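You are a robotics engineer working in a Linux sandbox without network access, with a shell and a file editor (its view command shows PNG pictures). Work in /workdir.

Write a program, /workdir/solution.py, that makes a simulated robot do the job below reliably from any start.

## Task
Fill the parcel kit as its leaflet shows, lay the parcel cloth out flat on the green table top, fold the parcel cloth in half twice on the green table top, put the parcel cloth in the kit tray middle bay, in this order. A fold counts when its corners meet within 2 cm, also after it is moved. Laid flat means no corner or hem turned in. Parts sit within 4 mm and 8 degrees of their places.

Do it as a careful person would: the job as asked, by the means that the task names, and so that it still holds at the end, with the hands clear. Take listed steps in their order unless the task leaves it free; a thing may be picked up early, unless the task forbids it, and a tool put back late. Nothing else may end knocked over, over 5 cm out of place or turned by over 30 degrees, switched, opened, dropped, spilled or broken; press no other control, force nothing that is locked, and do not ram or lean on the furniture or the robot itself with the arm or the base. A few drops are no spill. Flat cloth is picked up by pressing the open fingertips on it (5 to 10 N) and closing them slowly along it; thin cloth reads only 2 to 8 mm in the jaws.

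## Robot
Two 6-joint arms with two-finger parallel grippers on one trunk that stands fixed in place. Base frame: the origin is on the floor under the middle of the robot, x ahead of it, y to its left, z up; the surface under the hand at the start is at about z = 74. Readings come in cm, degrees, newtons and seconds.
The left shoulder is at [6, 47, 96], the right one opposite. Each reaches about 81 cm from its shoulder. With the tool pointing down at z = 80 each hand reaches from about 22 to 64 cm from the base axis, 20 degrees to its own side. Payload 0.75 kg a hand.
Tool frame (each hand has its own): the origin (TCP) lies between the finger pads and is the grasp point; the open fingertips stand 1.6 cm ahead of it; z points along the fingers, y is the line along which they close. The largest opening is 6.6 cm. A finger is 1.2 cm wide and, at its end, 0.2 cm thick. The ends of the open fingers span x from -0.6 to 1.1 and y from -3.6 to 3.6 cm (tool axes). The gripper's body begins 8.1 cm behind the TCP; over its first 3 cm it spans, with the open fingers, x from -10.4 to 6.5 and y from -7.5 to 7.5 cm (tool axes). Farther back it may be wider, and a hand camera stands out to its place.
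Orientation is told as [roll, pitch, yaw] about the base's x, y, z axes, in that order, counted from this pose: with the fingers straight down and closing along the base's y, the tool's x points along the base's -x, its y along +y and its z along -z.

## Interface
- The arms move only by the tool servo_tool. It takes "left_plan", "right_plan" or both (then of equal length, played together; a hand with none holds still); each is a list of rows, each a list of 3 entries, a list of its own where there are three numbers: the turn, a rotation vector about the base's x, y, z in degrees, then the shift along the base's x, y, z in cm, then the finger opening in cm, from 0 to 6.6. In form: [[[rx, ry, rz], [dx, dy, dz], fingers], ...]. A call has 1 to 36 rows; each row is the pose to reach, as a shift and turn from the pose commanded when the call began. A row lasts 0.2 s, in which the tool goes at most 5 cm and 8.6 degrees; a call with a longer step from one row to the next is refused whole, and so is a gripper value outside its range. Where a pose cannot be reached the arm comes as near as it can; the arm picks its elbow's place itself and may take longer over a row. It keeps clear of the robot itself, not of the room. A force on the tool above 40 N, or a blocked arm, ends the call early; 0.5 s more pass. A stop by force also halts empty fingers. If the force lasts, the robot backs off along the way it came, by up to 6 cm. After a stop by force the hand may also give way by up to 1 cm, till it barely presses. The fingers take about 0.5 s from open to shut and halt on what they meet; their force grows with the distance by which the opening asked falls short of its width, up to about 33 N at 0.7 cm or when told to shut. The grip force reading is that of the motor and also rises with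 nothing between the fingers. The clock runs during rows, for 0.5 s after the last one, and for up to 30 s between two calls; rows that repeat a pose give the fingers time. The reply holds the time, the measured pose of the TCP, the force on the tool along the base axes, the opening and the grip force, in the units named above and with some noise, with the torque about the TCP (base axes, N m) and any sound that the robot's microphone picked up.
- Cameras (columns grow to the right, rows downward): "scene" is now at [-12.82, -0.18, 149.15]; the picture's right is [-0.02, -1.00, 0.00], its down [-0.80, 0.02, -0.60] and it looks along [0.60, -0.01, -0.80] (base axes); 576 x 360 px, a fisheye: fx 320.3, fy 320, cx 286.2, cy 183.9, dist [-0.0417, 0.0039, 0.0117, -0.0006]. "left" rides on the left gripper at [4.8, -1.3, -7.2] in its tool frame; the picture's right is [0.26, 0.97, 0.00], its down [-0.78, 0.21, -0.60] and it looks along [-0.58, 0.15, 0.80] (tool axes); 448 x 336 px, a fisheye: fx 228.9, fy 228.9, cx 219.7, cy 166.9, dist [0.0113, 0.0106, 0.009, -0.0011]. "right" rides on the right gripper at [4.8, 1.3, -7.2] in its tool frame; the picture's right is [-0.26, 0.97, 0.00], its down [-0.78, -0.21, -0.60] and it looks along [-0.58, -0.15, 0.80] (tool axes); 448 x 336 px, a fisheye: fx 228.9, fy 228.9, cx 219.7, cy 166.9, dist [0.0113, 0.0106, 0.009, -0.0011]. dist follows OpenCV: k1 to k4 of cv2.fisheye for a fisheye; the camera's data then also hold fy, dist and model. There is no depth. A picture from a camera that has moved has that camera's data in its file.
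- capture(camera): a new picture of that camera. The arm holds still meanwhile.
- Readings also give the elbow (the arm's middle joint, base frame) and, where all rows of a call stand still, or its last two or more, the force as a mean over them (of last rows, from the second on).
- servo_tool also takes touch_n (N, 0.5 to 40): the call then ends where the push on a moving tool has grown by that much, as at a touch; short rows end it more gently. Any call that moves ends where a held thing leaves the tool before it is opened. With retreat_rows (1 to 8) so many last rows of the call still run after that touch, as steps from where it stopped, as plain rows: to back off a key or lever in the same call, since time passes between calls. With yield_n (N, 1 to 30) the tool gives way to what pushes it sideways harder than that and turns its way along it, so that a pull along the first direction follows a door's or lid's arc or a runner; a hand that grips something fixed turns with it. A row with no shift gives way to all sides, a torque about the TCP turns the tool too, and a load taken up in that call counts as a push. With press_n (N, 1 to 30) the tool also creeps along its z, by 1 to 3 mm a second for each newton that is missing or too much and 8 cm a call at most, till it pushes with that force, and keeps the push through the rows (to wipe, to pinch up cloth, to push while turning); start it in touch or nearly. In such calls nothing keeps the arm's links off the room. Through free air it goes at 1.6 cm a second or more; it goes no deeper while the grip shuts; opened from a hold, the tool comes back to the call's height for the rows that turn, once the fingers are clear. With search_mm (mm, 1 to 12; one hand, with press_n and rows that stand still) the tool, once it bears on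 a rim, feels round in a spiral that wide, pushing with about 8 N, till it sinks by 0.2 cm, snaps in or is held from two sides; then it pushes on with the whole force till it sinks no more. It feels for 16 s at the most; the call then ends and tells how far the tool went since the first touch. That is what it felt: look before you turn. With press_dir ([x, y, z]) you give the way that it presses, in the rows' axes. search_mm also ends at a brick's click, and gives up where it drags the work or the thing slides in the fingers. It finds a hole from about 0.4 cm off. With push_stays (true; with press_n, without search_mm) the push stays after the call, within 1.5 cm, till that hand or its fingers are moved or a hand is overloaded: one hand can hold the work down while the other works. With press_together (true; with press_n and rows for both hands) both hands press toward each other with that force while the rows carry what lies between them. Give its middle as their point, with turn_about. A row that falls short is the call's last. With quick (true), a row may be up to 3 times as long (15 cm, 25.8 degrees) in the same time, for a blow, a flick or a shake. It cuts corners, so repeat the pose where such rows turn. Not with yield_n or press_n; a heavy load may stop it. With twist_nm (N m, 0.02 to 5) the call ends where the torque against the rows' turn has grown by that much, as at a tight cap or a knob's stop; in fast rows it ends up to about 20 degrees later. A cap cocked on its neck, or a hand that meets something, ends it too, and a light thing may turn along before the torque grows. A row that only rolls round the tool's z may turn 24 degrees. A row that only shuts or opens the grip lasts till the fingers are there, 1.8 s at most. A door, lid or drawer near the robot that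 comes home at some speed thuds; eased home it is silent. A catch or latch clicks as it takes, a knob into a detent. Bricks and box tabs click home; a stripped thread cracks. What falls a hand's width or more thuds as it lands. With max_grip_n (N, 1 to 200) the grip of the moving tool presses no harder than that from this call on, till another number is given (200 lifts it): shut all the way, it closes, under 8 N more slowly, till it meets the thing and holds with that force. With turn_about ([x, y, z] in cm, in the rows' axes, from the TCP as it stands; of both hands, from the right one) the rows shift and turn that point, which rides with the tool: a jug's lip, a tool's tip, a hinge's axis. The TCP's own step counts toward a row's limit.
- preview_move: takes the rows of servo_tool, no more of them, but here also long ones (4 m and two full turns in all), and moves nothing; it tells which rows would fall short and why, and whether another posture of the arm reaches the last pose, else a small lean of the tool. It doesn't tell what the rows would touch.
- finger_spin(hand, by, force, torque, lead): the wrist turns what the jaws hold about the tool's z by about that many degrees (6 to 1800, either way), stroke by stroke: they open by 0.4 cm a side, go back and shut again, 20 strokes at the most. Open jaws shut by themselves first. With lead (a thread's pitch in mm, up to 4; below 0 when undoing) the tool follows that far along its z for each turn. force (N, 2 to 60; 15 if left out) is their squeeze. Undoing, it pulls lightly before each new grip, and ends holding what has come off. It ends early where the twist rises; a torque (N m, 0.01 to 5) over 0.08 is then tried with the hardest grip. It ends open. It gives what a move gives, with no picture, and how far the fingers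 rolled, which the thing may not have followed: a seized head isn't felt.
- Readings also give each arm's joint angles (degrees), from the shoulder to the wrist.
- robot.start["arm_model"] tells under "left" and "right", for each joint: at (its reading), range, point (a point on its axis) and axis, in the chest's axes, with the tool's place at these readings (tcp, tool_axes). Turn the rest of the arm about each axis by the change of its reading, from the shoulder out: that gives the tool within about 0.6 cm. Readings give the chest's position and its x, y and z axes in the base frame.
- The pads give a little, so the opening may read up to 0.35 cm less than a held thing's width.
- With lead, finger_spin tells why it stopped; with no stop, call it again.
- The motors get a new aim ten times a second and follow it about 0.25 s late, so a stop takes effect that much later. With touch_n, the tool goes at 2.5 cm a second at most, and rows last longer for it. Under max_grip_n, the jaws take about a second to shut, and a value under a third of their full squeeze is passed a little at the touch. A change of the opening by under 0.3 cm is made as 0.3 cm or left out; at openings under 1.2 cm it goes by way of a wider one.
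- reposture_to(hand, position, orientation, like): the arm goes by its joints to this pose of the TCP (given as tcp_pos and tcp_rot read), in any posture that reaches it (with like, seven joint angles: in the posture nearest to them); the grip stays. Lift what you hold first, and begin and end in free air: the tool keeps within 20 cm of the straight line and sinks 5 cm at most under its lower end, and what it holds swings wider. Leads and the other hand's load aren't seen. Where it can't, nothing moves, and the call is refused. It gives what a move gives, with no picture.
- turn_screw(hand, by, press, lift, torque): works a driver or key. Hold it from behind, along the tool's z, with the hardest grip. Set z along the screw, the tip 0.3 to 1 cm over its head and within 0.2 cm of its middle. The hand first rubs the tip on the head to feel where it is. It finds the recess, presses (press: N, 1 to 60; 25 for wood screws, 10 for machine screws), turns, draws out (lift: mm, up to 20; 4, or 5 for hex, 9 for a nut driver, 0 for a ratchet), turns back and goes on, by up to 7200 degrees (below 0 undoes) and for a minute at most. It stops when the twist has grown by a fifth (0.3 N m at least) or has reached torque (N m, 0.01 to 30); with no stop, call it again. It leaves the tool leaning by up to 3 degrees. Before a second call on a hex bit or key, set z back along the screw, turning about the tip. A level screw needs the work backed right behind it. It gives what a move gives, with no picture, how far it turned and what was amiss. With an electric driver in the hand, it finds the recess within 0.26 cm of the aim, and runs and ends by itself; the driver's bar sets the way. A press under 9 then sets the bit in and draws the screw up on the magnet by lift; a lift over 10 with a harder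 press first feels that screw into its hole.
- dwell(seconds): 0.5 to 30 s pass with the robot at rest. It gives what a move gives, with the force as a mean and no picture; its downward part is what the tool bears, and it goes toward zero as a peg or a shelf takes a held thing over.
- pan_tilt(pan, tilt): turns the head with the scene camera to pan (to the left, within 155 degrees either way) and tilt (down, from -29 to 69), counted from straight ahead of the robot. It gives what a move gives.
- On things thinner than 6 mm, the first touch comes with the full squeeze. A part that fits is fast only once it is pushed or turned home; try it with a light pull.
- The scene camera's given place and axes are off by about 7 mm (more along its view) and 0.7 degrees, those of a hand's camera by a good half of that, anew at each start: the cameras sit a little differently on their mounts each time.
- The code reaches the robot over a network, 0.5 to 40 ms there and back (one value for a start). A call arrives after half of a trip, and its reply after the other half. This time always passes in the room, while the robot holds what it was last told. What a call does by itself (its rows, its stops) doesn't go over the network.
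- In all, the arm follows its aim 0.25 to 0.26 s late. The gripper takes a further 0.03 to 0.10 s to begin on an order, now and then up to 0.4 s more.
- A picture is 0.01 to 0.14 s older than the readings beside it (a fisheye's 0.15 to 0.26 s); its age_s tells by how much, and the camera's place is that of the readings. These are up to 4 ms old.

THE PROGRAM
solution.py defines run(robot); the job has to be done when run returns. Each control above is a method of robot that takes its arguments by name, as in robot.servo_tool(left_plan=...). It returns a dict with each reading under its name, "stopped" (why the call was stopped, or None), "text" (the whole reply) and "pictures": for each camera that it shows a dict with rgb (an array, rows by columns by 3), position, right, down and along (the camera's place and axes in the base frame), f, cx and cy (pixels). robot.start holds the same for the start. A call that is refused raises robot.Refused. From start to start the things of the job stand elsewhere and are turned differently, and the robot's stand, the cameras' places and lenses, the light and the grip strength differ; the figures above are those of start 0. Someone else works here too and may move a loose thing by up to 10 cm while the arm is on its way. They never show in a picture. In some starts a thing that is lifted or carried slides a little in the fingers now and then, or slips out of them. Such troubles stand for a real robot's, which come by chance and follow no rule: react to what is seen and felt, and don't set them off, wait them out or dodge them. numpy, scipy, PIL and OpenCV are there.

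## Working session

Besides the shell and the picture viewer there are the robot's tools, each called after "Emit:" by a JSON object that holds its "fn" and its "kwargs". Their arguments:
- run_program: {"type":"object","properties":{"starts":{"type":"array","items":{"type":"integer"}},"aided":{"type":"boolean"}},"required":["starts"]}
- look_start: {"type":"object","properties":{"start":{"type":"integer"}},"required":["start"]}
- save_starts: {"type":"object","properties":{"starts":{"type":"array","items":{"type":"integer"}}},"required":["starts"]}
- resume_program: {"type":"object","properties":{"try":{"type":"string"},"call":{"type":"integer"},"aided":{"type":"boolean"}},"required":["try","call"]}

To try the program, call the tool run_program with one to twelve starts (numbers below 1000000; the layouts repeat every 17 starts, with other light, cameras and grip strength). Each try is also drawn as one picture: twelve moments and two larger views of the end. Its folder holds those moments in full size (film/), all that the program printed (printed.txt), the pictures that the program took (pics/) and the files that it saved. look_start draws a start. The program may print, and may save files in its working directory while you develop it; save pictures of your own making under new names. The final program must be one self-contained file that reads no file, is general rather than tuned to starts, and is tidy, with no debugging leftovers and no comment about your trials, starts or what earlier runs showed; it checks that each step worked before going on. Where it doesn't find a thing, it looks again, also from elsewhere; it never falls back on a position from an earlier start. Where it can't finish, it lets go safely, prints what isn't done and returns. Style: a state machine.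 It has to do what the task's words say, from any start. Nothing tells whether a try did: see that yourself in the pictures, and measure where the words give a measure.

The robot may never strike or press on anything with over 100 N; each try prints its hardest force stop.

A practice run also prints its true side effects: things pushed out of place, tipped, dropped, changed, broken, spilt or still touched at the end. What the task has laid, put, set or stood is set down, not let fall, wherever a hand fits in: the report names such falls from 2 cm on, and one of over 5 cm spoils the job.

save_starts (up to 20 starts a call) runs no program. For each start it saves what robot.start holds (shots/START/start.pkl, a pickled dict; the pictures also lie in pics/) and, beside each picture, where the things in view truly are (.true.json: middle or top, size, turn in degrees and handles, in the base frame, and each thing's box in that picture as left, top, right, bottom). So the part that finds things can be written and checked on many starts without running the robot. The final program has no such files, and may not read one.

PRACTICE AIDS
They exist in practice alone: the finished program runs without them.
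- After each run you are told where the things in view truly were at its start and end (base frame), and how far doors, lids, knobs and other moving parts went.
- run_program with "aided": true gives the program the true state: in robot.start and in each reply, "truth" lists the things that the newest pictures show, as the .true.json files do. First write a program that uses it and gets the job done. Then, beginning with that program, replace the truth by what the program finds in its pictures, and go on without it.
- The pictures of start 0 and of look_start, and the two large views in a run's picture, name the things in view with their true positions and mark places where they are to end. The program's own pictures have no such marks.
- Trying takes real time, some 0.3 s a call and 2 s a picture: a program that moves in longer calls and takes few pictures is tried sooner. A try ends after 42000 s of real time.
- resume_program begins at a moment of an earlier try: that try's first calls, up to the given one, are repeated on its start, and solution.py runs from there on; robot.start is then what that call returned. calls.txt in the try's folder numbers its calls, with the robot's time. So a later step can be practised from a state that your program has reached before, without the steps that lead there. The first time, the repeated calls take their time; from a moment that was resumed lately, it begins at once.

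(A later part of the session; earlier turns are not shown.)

```bash
cd /workdir && cat src/h_cloth.py
```

```text
# ---------------------------------------------------------------- laying out, folding and stowing the cloth

class Cloth:
    """Spreads the cloth by its corners, folds it twice, and lays it in the tray.

    It is folded from far to near, then from right to left, so its four corners end at the near left.
    """

    SIZES = ((SHORT, LONG), (LONG, SHORT / 2), (LONG / 2, SHORT / 2))
    BACKS, SIDES = (X, -Y), (Y, -X)
    DUTIES = ("the cloth is not laid flat", "its first fold is not made", "its second fold is not made",
              "it is not in the middle bay")

    def __init__(self, rig, finder):
        self.rig, self.finder = rig, finder
        self.hands = Hands(rig, finder.cloth)
        self.outline = self.expected = None
        self.lengthwise = self.tail = self.opposite = None
        self.rounds = self.folds = self.misses = self.stage = 0

    @property
    def board(self):
        """Where the leaflet begins, behind the place for the cloth."""
        return apply(self.finder.leaflet.T, [[0, -LEAFLET.WIDTH / 2, 0], [0, 8, 0]])[:, 0].min()

    @property
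    def wall(self):
        """Where the tray begins, to the right of the place for the cloth."""
        return apply(self.finder.tray.T, TRAY.pieces()[0])[:, 1].max()

    # ------------------------------------------------------------ looking

    def picture(self, arm=None):
        view = self.rig.picture(arm)
        for thing in (self.finder.leaflet, self.finder.tray):
            for piece in thing.shape.pieces():
                view.hide(apply(thing.T, piece), 2)
        dbg.view(self, view)  # DBG
        return view

    def seen(self, *views):
        return Outline(views, self.finder.front)

    def look(self):
        """Looks at the cloth from both sides, and again wherever its border was hidden."""
        rig, finder = self.rig, self.finder
        points, self.expected = self.expected, None
        for arm in rig.arms:
            arm.grip = OPEN
        if points is None:
            rig.park(*rig.arms)
            finder.overview()
            points = self.seen(self.picture()).rim[::10]
        middle, views = points.mean(0), []
        wanted = {arm: points[np.sign(arm.shoulder[1]) * (points - middle)[:, 1] > -3] for arm in rig.arms}
        for distance in (36, 30, 38):
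            goals = {arm: rig.viewpoint(arm, on_table((own.min(0) + own.max(0)) / 2), distance,
                                        pitches=(-15, -30, -45, 0), points=on_table(own)) for arm, own in wanted.items()}
            goals = {arm: T for arm, T in goals.items() if T is not None}
            crowded = len(goals) == 2 and apart(*(arm.balls(T, OPEN) for arm, T in goals.items())) < 4
            for group in [{arm: T} for arm, T in goals.items()] if crowded else [goals]:
                rig.go_all(({rig.other(arm): rig.other(arm).park for arm in group} if crowded else {}) | group)
                views += [self.picture(arm) for arm in group]
            scene = self.picture()
            self.outline = self.seen(scene, *views)
            hidden = self.outline.rim[~self.outline.sure]
            if len(hidden) < 12:
                break
            hidden = hidden[norm(hidden - hidden[len(hidden) // 2]) < 15]
            wanted = {min(rig.arms, key=lambda arm: norm(arm.shoulder[:2] - hidden.mean(0))): hidden}
        finder.cloth.shape, finder.cloth.T = Heap(self.outline.chart, self.outline.mask), np.eye(4)
        dbg.outline(self, [scene] + views)  # DBG

    def approach(self, grabs, poses):
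        """Brings the hands over their pinches, makes sure that the cloth still lies as it did, and gives what they see."""
        self.hands.hover({arm: shifted(T, -grabs[arm].draw) for arm, T in poses.items()},
                         {arm: grab.opening for arm, grab in grabs.items()})
        now = self.seen(*map(self.picture, grabs))
        inner = cv2.erode(np.uint8(self.outline.mask), np.ones((7, 7))) > 0
        gone = (inner & (now.seen > 0) & (now.values < 0.2)).sum() * Outline.STEP ** 2
        log('gone', gone)  # DBG
        if gone > 15:
            raise Retry("the cloth has been moved")
        return now

    def left_behind(self, arm, ear):
        """Whether a layer still lies at an ear that this hand has lifted."""
        view = self.picture(arm)
        points = ear.start + mesh(np.linspace(-0.5, 2, 8), np.linspace(-0.5, 2, 8)) @ (ear.along, ear.across)
        share = (sample(view.covered(), view.pixel(points)) * view.sees(points)).mean()
        log('behind', share, view.sees(points).mean()); dbg.shots(self, 'peek'); share = dbg.behind(ear.tip, self.folds, share)  # DBG
        return share > 0.3

    def inspect(self):
        """Tells the step that the cloth is ready for."""
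        self.look()
        margins = ((1.2, 2.4), (2.2, 3.5), (2.8, 3.5))[self.folds]
        fault = self.outline.fault(self.SIZES[self.folds], *margins, self.folds == 0)
        if fault and self.folds and dbg.V.get('go on'): log('FAULT', fault); fault = None  # DBG
        if fault:
            print(f"the cloth is not {'folded well' if self.folds else 'flat'} yet: {fault}")
            self.folds = self.misses = 0
        self.stage = 0 if fault else self.folds + 1
        return "spread" if fault else "fold" if self.folds < 2 else "stow"

    # ------------------------------------------------------------ spreading

    def pairs(self):
        """Pairs of corners, the most promising first."""
        found = []
        for a, b in itertools.combinations(self.outline.corners()[:7], 2):
            line = b.point - a.point
            value = (0.12 + a.score) * (0.12 + b.score)
            for corner, way in ((a, line), (b, -line)):
                sure, off = min(1, corner.score / 0.4), abs(wrap(corner.inward - heading(way)))
                value *= 1 - sure + sure * (0.15 + 1.5 * np.exp(-((off - 50) / 22) ** 2))
            if self.outline.hem(a.point, b.point) > 0.85 and norm(line) > 22:
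                value *= 4 if norm(line) > 36 else 2.5
            if self.lengthwise is not None and abs(wrap(heading(line) - self.lengthwise, 180)) < 20:
                value *= 3
            if self.opposite is not None:
                held = sum(norm(self.opposite - c.point).min() < 8 for c in (a, b))
                value *= 0.05 if held != 1 else 4 if norm(line) > 35 else 1
            if self.tail is not None:
                value *= 1.5 ** sum((c.point - self.outline.middle) @ self.tail > 4 for c in (a, b))
            if 17 < norm(line) < LONG + 2.5:
                found.append((value, a, b))
        return sorted(found, key=lambda entry: -entry[0])

    @staticmethod
    def corner_grab(corner):
        return Grab(corner.point + 2.3 * turn(2, corner.inward)[:, 0], corner.inward + 90, 4.4,
                    slack=30 if corner.score > 0.2 else 45)

    def lift_plan(self, corners):
        """The grabs that bring two corners up side by side, and to which side the cloth will trail from them."""
        left, right = self.rig.arms
        grabs = {arm: self.corner_grab(corner) for arm, corner in corners.items()}
        line, middle = grabs[left].point - grabs[right].point, (grabs[left].point + grabs[right].point) / 2
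        body = sum(c.score * turn(2, c.inward)[:, 0] for c in corners.values()) + 0.02 * (self.outline.middle - middle)
        sense, swivel = np.sign(np.cross(body, line)[2]), wrap(90 - heading(line))
        shares = np.array([0, 0.33, 0.66, 1])
        centres = middle + shares[:, None] * (on_table((36, 6)) - middle) + (7 + 25 * shares[:, None]) * Z
        for arm, side in ((left, 1), (right, -1)):
            spin = np.clip(wrap(90 - 90 * sense - 45 * side * sense - corners[arm].inward - swivel), -50, 50)
            grabs[arm].stops = [*(centres + side * 0.46 * turn(2, shares * swivel) @ line),
                                on_table((35 - 12 * sense, 9 + 18 * side), 1)]
            grabs[arm].spins = np.r_[shares, 1] * (swivel + spin)
        return grabs, sense

    def choose(self):
        """The best pair of corners that the hands can take: grabs, plan and side; None if there is none."""
        left, right = self.rig.arms
        pairs, ease, options = self.pairs(), {}, []
        for value, a, b in pairs:
            for corners in ({left: a, right: b}, {left: b, right: a}):
                for key in corners.items():
                    if key not in ease:
                        ease[key] = self.hands.ease(key[0], self.corner_grab(key[1]))
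                if unit(corners[left].point - corners[right].point)[1] > -0.45 and value > 0.18 * pairs[0][0]:
                    options.append((sum(ease[key] for key in corners.items()) / 4 - np.log(value), corners))
        for cost, corners in sorted(options, key=lambda entry: entry[0])[:4]:
            if np.isfinite(cost):
                grabs, sense = self.lift_plan(corners)
                effort, plan = self.hands.plan(grabs)
                log('pair', cost, effort, sense, [(a.name, c.point[:2], c.inward, c.score) for a, c in corners.items()])  # DBG
                if plan:
                    return grabs, plan, sense
        return None

    def hang(self, tips):
        """How far the cloth hangs down between the hands."""
        view, drops = self.picture(), np.arange(45, 15, -0.5)
        points = np.linspace(*tips, 15)[:, None] - drops[:, None] * Z
        covered = (sample(view.covered(), view.pixel(points)) * view.sees(points)).mean(0) > 0.25
        log('hang', drops[covered.argmax()], covered.any())  # DBG
        return np.clip(drops[covered.argmax()] - 1 if covered.any() else SHORT - 3, 24, LONG - 3)

    def spread(self):
        """Lifts two corners, stretches the cloth between them and lays it down trailing."""
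        hands = self.hands
        self.rounds += 1
        choice = self.choose()
        if not choice or self.rounds % 8 == 0:
            return "fetch"
        grabs, plan, sense = choice
        self.approach(grabs, plan[0])
        hands.take(grabs, plan[0], dict.fromkeys(grabs, 0.12))
        self.finder.cloth.T = None
        hands.carry(plan[1:-1], 2.5)
        self.lay_out(hands.stretch(plan[-2]), sense)
        return "inspect"

    def lay_out(self, span, sense):
        """Lays down the cloth that hangs between the hands, trailing from them along x with this sense."""
        rig, hands, front = self.rig, self.hands, self.finder.front
        sides = dict(zip(rig.arms, (Y, -Y)))
        long_side = 32.5 < span < 40
        length = SHORT - 3 if span < 40 else 23.0
        if span <= 32.5:
            hands.carry(hands.onward({arm: [on_table((35, 4), 44) + span / 2 * side] for arm, side in sides.items()}), 2.5)
            length = self.hang([apply(arm.tcp, PAD) for arm in rig.arms])
        depth = min(length + 3, SHORT)
        least = front + (1.3 if front < 20 else 2.5)
        near = np.clip(self.board - SHORT - 4.4, least, max(23, least)) + (SHORT - depth) / 2
        drag = np.clip(self.board + 2 - near - depth if sense > 0 else near - 17.8, 2.5, 5)
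        for back, aside in itertools.product((0, 1.5, 3.5), (0, -2.5, 3)):
            middle = on_table((near + depth / 2, max(9.3 if span > 32.5 else 6, self.wall + 8 + span / 2) + aside))
            end = middle - sense * (depth / 2 - 3 - back) * X
            way = trailing(end, sense * X, length, drag, length + 3 - depth)
            draws = {arm: 1.5 * (sense * X - side) for arm, side in sides.items()}
            landings = {arm: Grab(end + span / 2 * side - draws[arm], upright_yaw(arm.tcp) + 90, 4.6, draws[arm], 30)
                        for arm, side in sides.items()}
            plan = hands.onward({arm: way + span / 2 * side for arm, side in sides.items()}, landings)
            if plan:
                break
        log('lay', span, sense, near, length, back, aside, plan and list(plan[-1].values()))  # DBG
        hands.lay(landings, plan)
        self.tail, self.opposite = sense * X, end + np.outer((0.5, -0.5), span * Y) if span >= 40 else None
        self.lengthwise = 90 if long_side else 0 if length > 35 and span > 22 else None
        self.expect(middle, X * depth, Y * max(span + 6, 34))

    def expect(self, middle, one, other):
        """Notes a rectangle as the place where the cloth should now be."""
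        shares = mesh(*[np.linspace(-0.54, 0.54, 7)] * 2)
        points = (middle + shares[np.abs(shares).max(1) > 0.5] @ (one, other))[:, :2]
        self.expected = np.maximum(points, (self.finder.front + 0.8, -np.inf))

    def fetch(self):
        """Brings the cloth within reach of both hands, or shakes it up, by taking it with one."""
        rig, hands, options = self.rig, self.hands, []
        middle, shake = self.outline.middle, self.rounds % 8 == 0
        for corner, arm in itertools.product(self.outline.corners()[:7], rig.arms):
            grab = self.corner_grab(corner)
            lead = unit(on_table((36, 3)) - middle)
            end = on_table((36, 3), 1) + 9 * lead
            grab.stops = [grab.point + 6 * Z, *([on_table((33, 3 - 8 * arm.sign), 44)] * shake), end + 6 * Z, end]
            grab.spins = np.zeros(len(grab.stops))
            options.append((hands.ease(arm, grab) / 3 - 3 * unit(corner.point - middle) @ lead - corner.score, arm, grab))
        for _, arm, grab in sorted(options, key=lambda entry: entry[0])[:6]:
            plan = hands.plan({arm: grab})[1]
            if plan:
                log('fetch', arm.name, grab.point, grab.stops[-1])  # DBG
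                self.approach({arm: grab}, plan[0])
                hands.take({arm: grab}, plan[0], {arm: 0.12})
                self.finder.cloth.T = self.lengthwise = self.tail = self.opposite = None
                hands.carry(plan[1:], 2.5)
                hands.release([arm])
                return "inspect"
        raise Retry("no hand reaches the cloth")

    def put_down(self):
        """After a mishap: lowers what the hands still hold onto the middle of the table, and frees them."""
        rig, hands = self.rig, self.hands
        arms, self.expected = hands.holding, None
        for arm in rig.arms:
            if arm not in arms:
                rig.fingers({arm: max(arm.width, 3.0)})
                rig.rise(arm)
        if len(arms) == 1:
            rig.park(rig.other(arms[0]))
        tips = np.array([apply(arm.tcp, PAD) for arm in arms])
        if arms and (tips[:, 2].max() > TABLE + 4 or tips[:, 1].max() < self.wall):
            middle, height = tips.mean(0), tips[:, 2].max() - TABLE
            offsets = (tips - middle) * (1, 1, 0)
            offsets *= 15 / max(15, norm(offsets[0]))
            lifts = [on_table(middle, 36), on_table((38, 2), 36)] * int(middle[1] < self.wall + 5)
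            for x, y in ((29, 6), (33, 9), (27, 0), (36, 3)):
                way = np.array((lifts or [on_table((42, y), min(height, 36))])
                               + [on_table((x + 7, y), min(height, 36) / 2 + 1), on_table((x, y), 1)])
                plan = hands.onward({arm: way + offset for arm, offset in zip(arms, offsets)})
                if plan:
                    hands.carry(plan)
                    break
            self.lengthwise = self.tail = self.opposite = None
        if arms:
            hands.release(arms)

    # ------------------------------------------------------------ folding

    def crease_grabs(self, ends, tips, away):
        """The grabs that lift the cloth by the crease between its ends, and trail its hems to the place for their tips."""
        across, layers = unit(ends[0] - ends[1]), self.folds + 1
        opening, inset = ((5.5, 2.8), (6.4, 1.3))[self.folds]
        hang = (self.SIZES[self.folds][0] - opening) / 2
        side = np.cross(Z, away) * np.sign(np.cross(Z, away) @ across)
        swivel, half = wrap(heading(side) - heading(across)), norm(ends[0] - ends[1]) / 2 - inset
        way = trailing(tips - (hang + 0.5) * away, away, hang, 5) + 0.3 * layers * Z
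        middle = ends.mean(0) + dbg.V.get('bias', (0.33, 0.95))[self.folds] * turn(2, -swivel) @ away
        grabs = {}
        for arm, sense in zip(self.rig.arms, (1, -1)):
            grab = grabs[arm] = Grab(middle + sense * half * across, heading(across) + 90, opening)
            last = tips - (hang + 0.5) * away + 0.7 * layers * Z
            grab.stops = np.vstack([grab.point + (hang + 5) * Z, np.vstack([way, last]) + sense * half * side])
            grab.spins = swivel * np.r_[0, np.ones(len(way) + 1)]
        return grabs

    def crease_ways(self):
        """Ways to fold by the crease, the best first: its ends, the place for the hems' tips, and the way they point."""
        quad = self.outline.quad()
        middles = (quad + np.roll(quad, -1, 0)) / 2
        ends = min((middles[::2], middles[1::2]), key=lambda ends: abs(norm(ends[0] - ends[1]) - self.SIZES[self.folds][1]))
        ends = ends[np.argsort(-ends @ self.SIDES[self.folds])]
        for x, y in itertools.product((0, 1.5, -1.5), (0, -2.5)):
            yield ends, on_table((max(28, self.finder.front + 5.5) + x, dbg.V.get('strip', 12) + y)), -X

    def fold(self):
        """Pinches the cloth at both ends of the crease, lifts it so that it hangs double, and lays it down trailing."""
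        hands = self.hands
        for ends, tips, away in self.crease_ways():
            grabs = self.crease_grabs(ends, tips, away)
            cost, plan = hands.plan(grabs)
            log('fold way', ends[:, :2].round(1).tolist(), tips[:2], cost)  # DBG
            if plan:
                break
        else:
            print("the hands do not reach the crease")
            self.folds = 0
            return "spread"
        self.approach(grabs, plan[0])
        dbg.status('before fold')  # DBG
        hands.take(grabs, plan[0], dict.fromkeys(grabs, (0.12, 0.29)[self.folds]), 9 + self.folds)
        self.finder.cloth.T = None
        hands.carry(plan[1:3], 2.0)
        self.rig.call("dwell", seconds=0.5)
        dbg.shots(self, 'hanging')  # DBG
        hands.carry(plan[3:], 1.5)
        dbg.shots(self, 'landing')  # DBG
        hands.loosen(dict.fromkeys(grabs, 2.5 * (Z - away)), 3.0)
        length, width = self.SIZES[self.folds]
        self.expect(tips - length / 4 * away, length / 2 * away, width * np.cross(Z, away))
        self.folds, self.misses = self.folds + 1, 0
        return "inspect"

    def put_back(self, grabs, poses):
        """Undoes pinches that have left a layer behind."""
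        print("a layer of the cloth was left behind")
        self.hands.lay(grabs, [poses])
        self.expected, self.misses = self.outline.rim[::10], self.misses + 1
        return "inspect"

    # ------------------------------------------------------------ stowing

    def stow(self):
        """Takes the packet with one finger on its four corners, which keeps them together, and trails it into the bay."""
        rig, hands, finder, arm = self.rig, self.hands, self.finder, self.rig.right
        quad = self.outline.quad()
        finder.follow(finder.tray, rig.picture())
        k = (quad @ sum(self.BACKS)).argmin()
        corner, middle = quad[k], quad.mean(0)
        across, along = unit(np.array(sorted((quad[k - 1] - corner, quad[k - 3] - corner), key=norm)))
        angles = (40, 15, 70)
        options = []
        for number, sense in itertools.product(range(len(angles)), (1, -1)):
            ear = Ear(corner, along, across, angles[(self.misses + number) % len(angles)], (1.6, 1.6))
            grab = ear.pinch(OPEN, 6)
            swivel = wrap(heading(sense * finder.tray.T[:, 0]) - heading(along))
            R, away = turn(2, swivel), unit(middle - grab.shut)
            hang = ((quad - ear.at(OPEN)) @ away).max()
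            place = apply(finder.tray.T, (TRAY.FLOOR + 0.2) * Z) + R @ (grab.point - middle)
            grab.landing = Grab(place, grab.closing + swivel, OPEN, R @ grab.draw)
            way = trailing(grab.landing.shut, R @ away, hang, 4)
            high = [on_table(point, hang + 14) for point in (middle, (middle + way[0]) / 2, way[0])]
            grab.stops = np.array([grab.shut + 6 * away + 8 * Z, grab.shut + 7 * away + (hang + 5) * Z, *high, *way])
            grab.spins = swivel * np.r_[0, 0, 0.2, 0.6, np.ones(len(way) + 1)]
            cost, plan = hands.plan({arm: grab})
            log('stow way', number, sense, cost)  # DBG
            options.append((cost + 6 * number + abs(swivel) / 180, plan, {arm: grab}, ear))
        _, plan, grabs, ear = min(options, key=lambda entry: entry[0])
        if not plan:
            raise Retry("the right hand cannot take the packet to the tray")
        log('stow', corner, grabs[arm].point, grabs[arm].closing, [plan[0][arm], plan[-1][arm]])  # DBG
        self.approach(grabs, plan[0])
        hands.take(grabs, plan[0], {arm: 0.4}, 12)
        hands.carry(plan[1:2])
        if self.left_behind(arm, ear):
            return self.put_back(grabs, plan[0])
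        finder.cloth.T = None
        hands.carry(plan[2:7])
        dbg.shots(self, 'hanging')  # DBG
        hands.lay({arm: grabs[arm].landing}, plan[7:])
        return "check"

    def check(self):
        """Looks whether the packet lies in the middle bay, inside its walls."""
        rig, tray = self.rig, self.finder.tray
        floor = apply(tray.T, mesh(np.linspace(-7, 7, 15), np.linspace(-5, 5, 11), [TRAY.FLOOR + 1]))
        walls = apply(tray.T, TRAY.lines[np.abs(TRAY.lines[:, 1]) < 10, :3])
        goal = rig.viewpoint(rig.right, pos(tray.T), 28, pitches=(-30, -15, -45, 0), points=walls)
        if goal is not None:
            rig.go(rig.right, goal)
        view = rig.picture(rig.right)
        filled, covered = ((sample(view.share("cloth", "white", "tinted"), view.pixel(points)) > 0.5)[view.sees(points)]
                           for points in (floor, walls))
        log('check', filled.sum(), len(filled), covered.sum(), len(covered)); dbg.view(self, view, 'check'); dbg.status('stowed')  # DBG
        if filled.sum() < 0.4 * len(filled) + 1:
            raise Retry("the packet is not in the middle bay")
        self.stage = len(self.DUTIES)
        return "finish"
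```

```bash
cd /workdir && cat dev/xp.py && cat dev/e8_tail.py
```

```text
# ---- dev: quick clear, truth-aimed fold-2 and stow experiments
import os, time, traceback, json
def bias(job):
    A, B = [], []
    for t in job.finder.parts:
        c = [np.array(u['centre']) for u in dbg.STATE.get('truth') or [] if u['name'] == t.shape.name]
        if t.T is not None and c:
            c = min(c, key=lambda p: norm(p - t.middle))
            if norm(c - t.middle) < 2.5: A.append(c[:2]); B.append(t.middle[:2])
    if len(A) > 3:
        A, B = np.array(A), np.array(B); a, b = A - A.mean(0), B - B.mean(0)
        ang = np.degrees(np.arctan2((a[:, 0] * b[:, 1] - a[:, 1] * b[:, 0]).sum(), (a * b).sum()))
        R = turn(2, ang); dbg.BIAS[0] = pose(np.r_[B.mean(0), 0] - R @ np.r_[A.mean(0), 0], R); log('BIAS', len(A), ang, B.mean(0) - A.mean(0))
def clear(job):
    rig, f, kit = job.rig, job.finder, job.kit; L, R = rig.arms
    todo = [t for t in [f.black, f.pink] + f.parts if t.T is not None and t.middle[0] < 64 and abs(t.middle[1] - 8) < (44 if isinstance(t.shape, Block) else 36)]
    dump = {L: pose((25, 84, 92), tool(60)), R: pose((25, -92, 92), tool(-60))}
    for _ in range(14):
        jobs = {}
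        for arm in (L, R):
            for t in sorted(todo, key=lambda t: norm(t.middle - arm.shoulder)):
                w = kit.picks(arm, t) if all(t is not o for o, _ in jobs.values()) else None
                if w and all(apart(arm.balls(w[0][1], OPEN), o.balls(T, OPEN)) > 6 for o, (_, T) in jobs.items()): jobs[arm] = (t, w[0][1]); break
        if not jobs: break
        try:
            for a, (t, T) in jobs.items(): a.grip = wide(t.shape); todo.remove(t)
            rig.go_all({a: backed(T, 6) for a, (t, T) in jobs.items()})
            rig.glide({a: [T] for a, (t, T) in jobs.items()}, 2.5); rig.fingers({a: 0 for a in jobs})
            log('clear', [(t.shape.name, a.width) for a, (t, T) in jobs.items()])
            for a, (t, T) in jobs.items(): t.T = None
            rig.glide({a: [shifted(T, 17 * Z)] for a, (t, T) in jobs.items()}, 4)
            rig.go_all({a: dump[a] for a in jobs}); rig.fingers({a: OPEN for a in jobs})
        except Retry as e:
            log('RETRY', e); rig.fingers({a: OPEN for a in rig.arms}); [rig.rise(a) for a in rig.arms]
    for slot in kit.slots: slot.thing = True
    return 'inspect'
def flat2(p): return on_table(p)
def tips_at(c, name, frame=None):
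    dbg.shots(c, name); C = dbg.own(); D = norm(C[:, None, :2] - C[:, :2])
    near = [(a.name[0], k, (apply(inv(a.tcp), C[k]) - PAD).round(1).tolist()) for a in c.rig.arms for k in range(4) if norm(C[k] - apply(a.tcp, PAD)) < 7]
    log('XP', name, 'spread %.1f' % D.max(), 'rel', (C - np.r_[C[:, :2].mean(0), TABLE]).round(1).tolist(), 'tool', near); return C
def strip(c):
    "right end and left end: ids of the true tips, their innermost visible corner, the crease corner; along (to the left), across (to the crease)"
    C, quad = dbg.own(), c.outline.quad(); order = np.argsort(C[:, 1]); q = quad[np.argsort(quad[:, 1])]
    near = [e[e[:, 0].argmin()] for e in (q[:2], q[2:])]; far = [e[e[:, 0].argmax()] for e in (q[:2], q[2:])]
    along = unit(far[1] - far[0]); across = np.cross(along, Z)
    return C, (order[:2], order[2:]), near, far, along, across
def end_ears(C, ids, near, far, inward, across):
    "ears at the tips and at the crease corner of one end"
    P = on_table(C[ids]) - near
    return (Ear(near, inward, across, 0, (min((P @ inward).min() - 0.9, -0.5), np.clip((P @ across).max() + 0.8, 1, 3))),
            Ear(far, inward, -across, 0, (-0.6, 1.6)))
def pick(c, grabs, plan):
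    c.approach(grabs, plan[0]); tips_at(c, 'before fold')
    c.hands.take(grabs, plan[0], dict.fromkeys(grabs, 0.07), 9); tips_at(c, 'taken'); c.finder.cloth.T = None
def to_tips(c, arms, ids, others, shift, height, spread):
    "stops that bring the held tips over the other tips"
    C = tips_at(c, 'aim'); pad = apply(arms[0].tcp, PAD); off = (C[ids].mean(0) - pad) * (1, 1, 0)
    off = off if norm(off) < 3 else 0 * off
    goal = on_table(C[others].mean(0) + shift - off, height); log('aim', off, goal)
    return {a: [goal + k * spread + 1.5 * Z, goal + k * spread] for k, a in enumerate(arms)}
def fold_flipped(c, two):
    rig, hands = c.rig, c.hands; L, R = rig.arms; C, ids, near, far, along, across = strip(c); w = dbg.V.get('w', 5.3); k = 0 if two else 1
    u = along if two else -along; ears = end_ears(C, ids[k], near[k], far[k], u, across); total = LONG - w + 0.6; arms = [L, R][:1 + two]
    for y in (8, 5, 11, 2) if two else (0,):
        grabs = {a: e.pinch(w, 2.5) for a, e in zip(arms, ears)}
        for g in grabs.values():
            t = g.shut + u * ((y - g.shut[1]) if two else (near[0] - g.shut) @ u)
            way = [(-22.5, 22), (-18.5, 19), (-9, 13), (-3, 5.5)] if two else [(-27, 13), (-18.5, 16), (-9, 13), (-3, 5.5)]
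            g.stops = np.vstack([g.shut + 3 * u + 6 * Z, t + np.array(way) @ (u, Z), t + 1.5 * Z]); g.spins = np.zeros(6)
        cost, plan = hands.plan(grabs); log('fold2 way', y, cost, plan and list(plan[0].values()))
        if plan: break
    else: return False
    pick(c, grabs, plan); hands.carry(plan[1:-1], 1.8)
    spread = (apply(R.tcp, PAD) - apply(L.tcp, PAD)) * (1, 1, 0)
    hands.carry(hands.onward(to_tips(c, arms, ids[k], ids[1 - k], 0.4 * u, 1.5, spread)), 1.0); tips_at(c, 'landed')
    rig.fingers(dict.fromkeys(arms, 2.0), step=0.7); tips_at(c, 'opened')
    rig.glide({a: [shifted(a.tcp, 8 * Z)] for a in arms}, 1.2, free=False, cloth='held'); C = tips_at(c, 'folded')
    c.expect(on_table(C.mean(0)) - 9 * u + 7 * across, 22 * u, 15 * across); return True
def fold_laid(c):
    rig, hands = c.rig, c.hands; L, R = arms = rig.arms; C, ids, near, far, u, across = strip(c); w = dbg.V.get('w', 5.3); H = LONG - w + 0.6
    ears = end_ears(C, ids[0], near[0], far[0], u, across)
    for y, dx in itertools.product((-7, -4, -10, -1), (0, -2, 2)):
        grabs = {a: e.pinch(w, 2.5) for a, e in zip(arms, ears)}
        for g in grabs.values():
            t = g.shut + u * (y - g.shut[1]) + dx * X
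            way = [(12, 24), (10, H + 4), (-5, H + 4.2), (-2, H + 0.7), (0.22 * H + 5, 0.78 * H), (LONG / 2 + 1.5, H - LONG / 2 + 0.5), (14, 12), (8, 6), (w, 1.5)]
            g.stops = np.vstack([g.shut + 3 * u + 6 * Z, t + np.array(way) @ (u, Z)]); g.spins = np.zeros(10)
        cost, plan = hands.plan(grabs); log('fold2 way', y, dx, cost, plan and list(plan[0].values()))
        if plan: break
    else: return False
    pick(c, grabs, plan); hands.carry(plan[1:5], 2.2); rig.call('dwell', seconds=0.8); tips_at(c, 'hanging'); hands.carry(plan[5:8], 1.6); C = tips_at(c, 'tail')
    spread = (apply(R.tcp, PAD) - apply(L.tcp, PAD)) * (1, 1, 0); rel = dbg.V.get('rel', 'tip'); g = w - 0.9
    t = on_table(C[ids[1]].mean(0)) + ((0.6 if rel == 'tip' else g) * u); p = apply(L.tcp, PAD); shares = np.array([[0.7], [0.42]])
    way = t + Z + (p - t - Z) * shares - 0.1 * np.sin(np.pi * shares) * ((p - t) @ u) * u + 0.8 * across
    hands.carry(hands.onward({a: way + k * spread for k, a in enumerate(arms)}), 1.6)
    stops = to_tips(c, arms, ids[0], ids[1], (0.6 if rel == 'tip' else g) * u, 0.8, spread)
    if rel == 'tip':
        hands.carry(hands.onward(stops), 1.0); tips_at(c, 'landed'); rig.fingers(dict.fromkeys(arms, 2.0), step=0.7); tips_at(c, 'opened')
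    else:
        lands = {}
        for a, s in stops.items():
            G = lands[a] = Grab(on_table(s[1]), heading(u), w, heel=rel); G.draw = w / 2 * G.heel @ u; G.point = on_table(G.point - G.draw)
        plan = hands.onward(dict.fromkeys(arms, ()), lands) or hands.onward(stops)[1:]
        hands.carry([{a: shifted(T, up * Z) for a, T in plan[0].items()} for up in (2.4, 1.0)], 1.0); tips_at(c, 'landed')
        hands.stroke({a: shifted(T, 0.4 * Z) for a, T in plan[0].items()}, {a: -lands[a].draw for a in arms}, dict.fromkeys(arms, w), 4); tips_at(c, 'opened')
    rig.glide({a: [shifted(a.tcp, 8 * Z)] for a in arms}, 1.2, free=False, cloth='held'); C = tips_at(c, 'folded')
    c.expect(on_table(C.mean(0)) + 10 * u + 7 * across, 22 * u, 15 * across); return True
def fold_crease(c):
    C, ids, near, far, u, across = strip(c); ends = np.array([np.mean(near, 0), np.mean(far, 0)]); m = ends.mean(0)
    c.crease_ways = lambda: [(e, on_table((m[0] + dx, y)), -Y) for y in (-10, -7) for dx in (0, -2) for e in (ends, ends[::-1])]
    c.fold(); tips_at(c, 'folded'); ok = c.folds == 2; c.folds = 1; return ok
def fold2(job):
    c = job.cloth; how = dbg.V['fold2']
    ok = {'two': lambda: fold_flipped(c, True), 'one': lambda: False, 'crease': lambda: fold_crease(c), 'laid': lambda: fold_laid(c)}[how]()
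    if not ok: log('XP one hand'); ok = fold_flipped(c, False)
    c.folds = 2
    return 'inspect' if ok else 'finish'
def stow(job):
    c = job.cloth; rig, hands, finder, arm = c.rig, c.hands, c.finder, c.rig.right; quad = c.outline.quad(); C = on_table(dbg.own())
    k = norm(quad - np.median(C, 0)).argmin(); corner, middle = quad[k], quad.mean(0)
    across, along = unit(np.array(sorted((quad[k - 1] - corner, quad[k - 3] - corner), key=norm))); P = np.stack([(C - corner) @ along, (C - corner) @ across], 1); options = []
    for number, sense in itertools.product(range(3), (1, -1)):
        angle = (dbg.V['stow'], 45, 0)[number]; d = np.array([1, 1]) / 2 ** .5; e = d * (1, -1)
        m = {0: (min(P[:, 0].min() - .9, -.5), np.clip(P[:, 1].max() + .7, 1, 3)), 90: (np.clip(P[:, 0].max() + .7, 1, 4), min(P[:, 1].min() - .9, -.5)), 45: min((P @ d).min() - .9, .3) * d + (P @ e).mean() * e}[angle]
        ear = Ear(corner, along, across, angle, m); grab = ear.pinch(OPEN, 6)
        swivel = wrap(heading(sense * finder.tray.T[:, 0]) - heading(along)); R, away = turn(2, swivel), unit(middle - grab.shut)
        hang = ((quad - grab.shut) @ away).max(); twist = wrap(heading(away) - grab.closing)
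        end = apply(finder.tray.T, (TRAY.FLOOR + 0.2) * Z) + R @ (ear.at(2.5) - middle); way = trailing(end, R @ away, hang, 3)
        high = [on_table(p, hang + 14) for p in (middle, (middle + way[0]) / 2, way[0])]
        grab.stops = np.array([grab.shut + 5 * away + 8 * Z, grab.shut + 7 * away + (hang + 5) * Z, *high, *way, end + 0.5 * Z])
        grab.spins = swivel * np.r_[0, 0, 0.2, 0.6, np.ones(len(way) + 2)] + twist * np.r_[0.4, np.ones(6), 0.8, 0.6, 0.6, 0.3, 0.1, 0]
        cost, plan = hands.plan({arm: grab}); log('stow way', angle, sense, cost); options.append((cost + 8 * number + abs(swivel) / 180, plan, {arm: grab}, angle))
        if number == 0 and sense == -1 and min(o[0] for o in options) < 8: break
    _, plan, grabs, angle = min(options, key=lambda entry: entry[0])
    if not plan: log('XP no stow plan'); return 'finish'
    log('XP stow', angle, P.round(1).tolist(), [plan[0][arm], plan[-1][arm]]); c.approach(grabs, plan[0]); tips_at(c, 'before stow')
    hands.take(grabs, plan[0], {arm: 0.07}, 11); tips_at(c, 'taken'); finder.cloth.T = None
    hands.carry(plan[1:7], 2.4); tips_at(c, 'hanging'); hands.carry(plan[7:], 1.5); tips_at(c, 'landed')
    rig.fingers({arm: 2.2}, step=0.7); tips_at(c, 'opened'); rig.glide({arm: [shifted(arm.tcp, 10 * Z)]}, 1.2, free=False, cloth='held'); tips_at(c, 'stowed')
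    return 'check'
def inspect(job):
    c = job.cloth; folds = c.folds; n = c.inspect(); C = dbg.own()
    if folds: return ('fold2', 'stow')[folds - 1]
    d = norm(C - np.roll(C, -1, 0)); o = dbg.tc()['lies_open']; good = o >= 0.955 and d[::2].min() > 27.8 and d[1::2].min() > 39.3
    log('XP flat?', c.rounds, 'seen', n, 'true', good, o, d)
    return 'fold' if (good and c.rounds) or (c.rounds >= 3 and o > 0.92) else 'finish' if c.rounds >= 5 else 'spread'
def drive(robot, variant, cap=80):
    if (again := dbg.resumed(robot, globals())): job, state = again
    else: job, state = Job(robot), 'wake'
    t0 = time.time(); dbg.V.update({'shots': 1, 'keep': 1, 'go on': 1, 'true behind': 1}); dbg.V.update(variant); log('VARIANT', dbg.V)
    def wrap_state(name, f):
        def g(job):
            if time.time() - t0 > 60 * cap and name not in ('finish', 'check') or name == dbg.V.get('stop'): log('TIME UP'); dbg.status('end'); return 'done'
            try:
                n = f(job); log('did', name, 'min', (time.time() - t0) / 60)
                if name == 'survey': bias(job); n = 'clear'
                return n
            except Retry:
                if name in ('fold2', 'stow', 'check'): log('XP failed', traceback.format_exc()[-200:]); return 'done'
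                raise
            except Exception as e:
                log('EXCEPTION', traceback.format_exc()); return 'done'
        return g
    Job.STATES = {k: wrap_state(k, f) for k, f in (Job.STATES | {'clear': clear, 'fold2': fold2, 'stow': stow, 'inspect': inspect, 'finish': lambda job: 'done'} | EXTRA).items()}
    Job.PATIENCE = {'kit': 20, 'cloth': 30}; job.run(state); log('REAL MIN', (time.time() - t0) / 60, 'cpu', time.process_time())
EXTRA = {}
def variant(k):
    j = k // 4
    return [dict(fold2='two', strip=10, stow=(90, 45, 90)[j]), dict(fold2='one', strip=12, stow=(90, 45, 0)[j]), dict(fold2='crease', strip=4.5, stow=(0, 45, 0)[j]),
            dict(fold2='laid', strip=12, stow=(0, 45, 90)[j], w=(5.3, 4.5, 5.0)[j], rel=('tip', -15, -5)[j])][k % 4]
def run(robot): drive(robot, variant(int(os.getcwd().split('start')[-1].split('_')[0]) - 63), 85)
```

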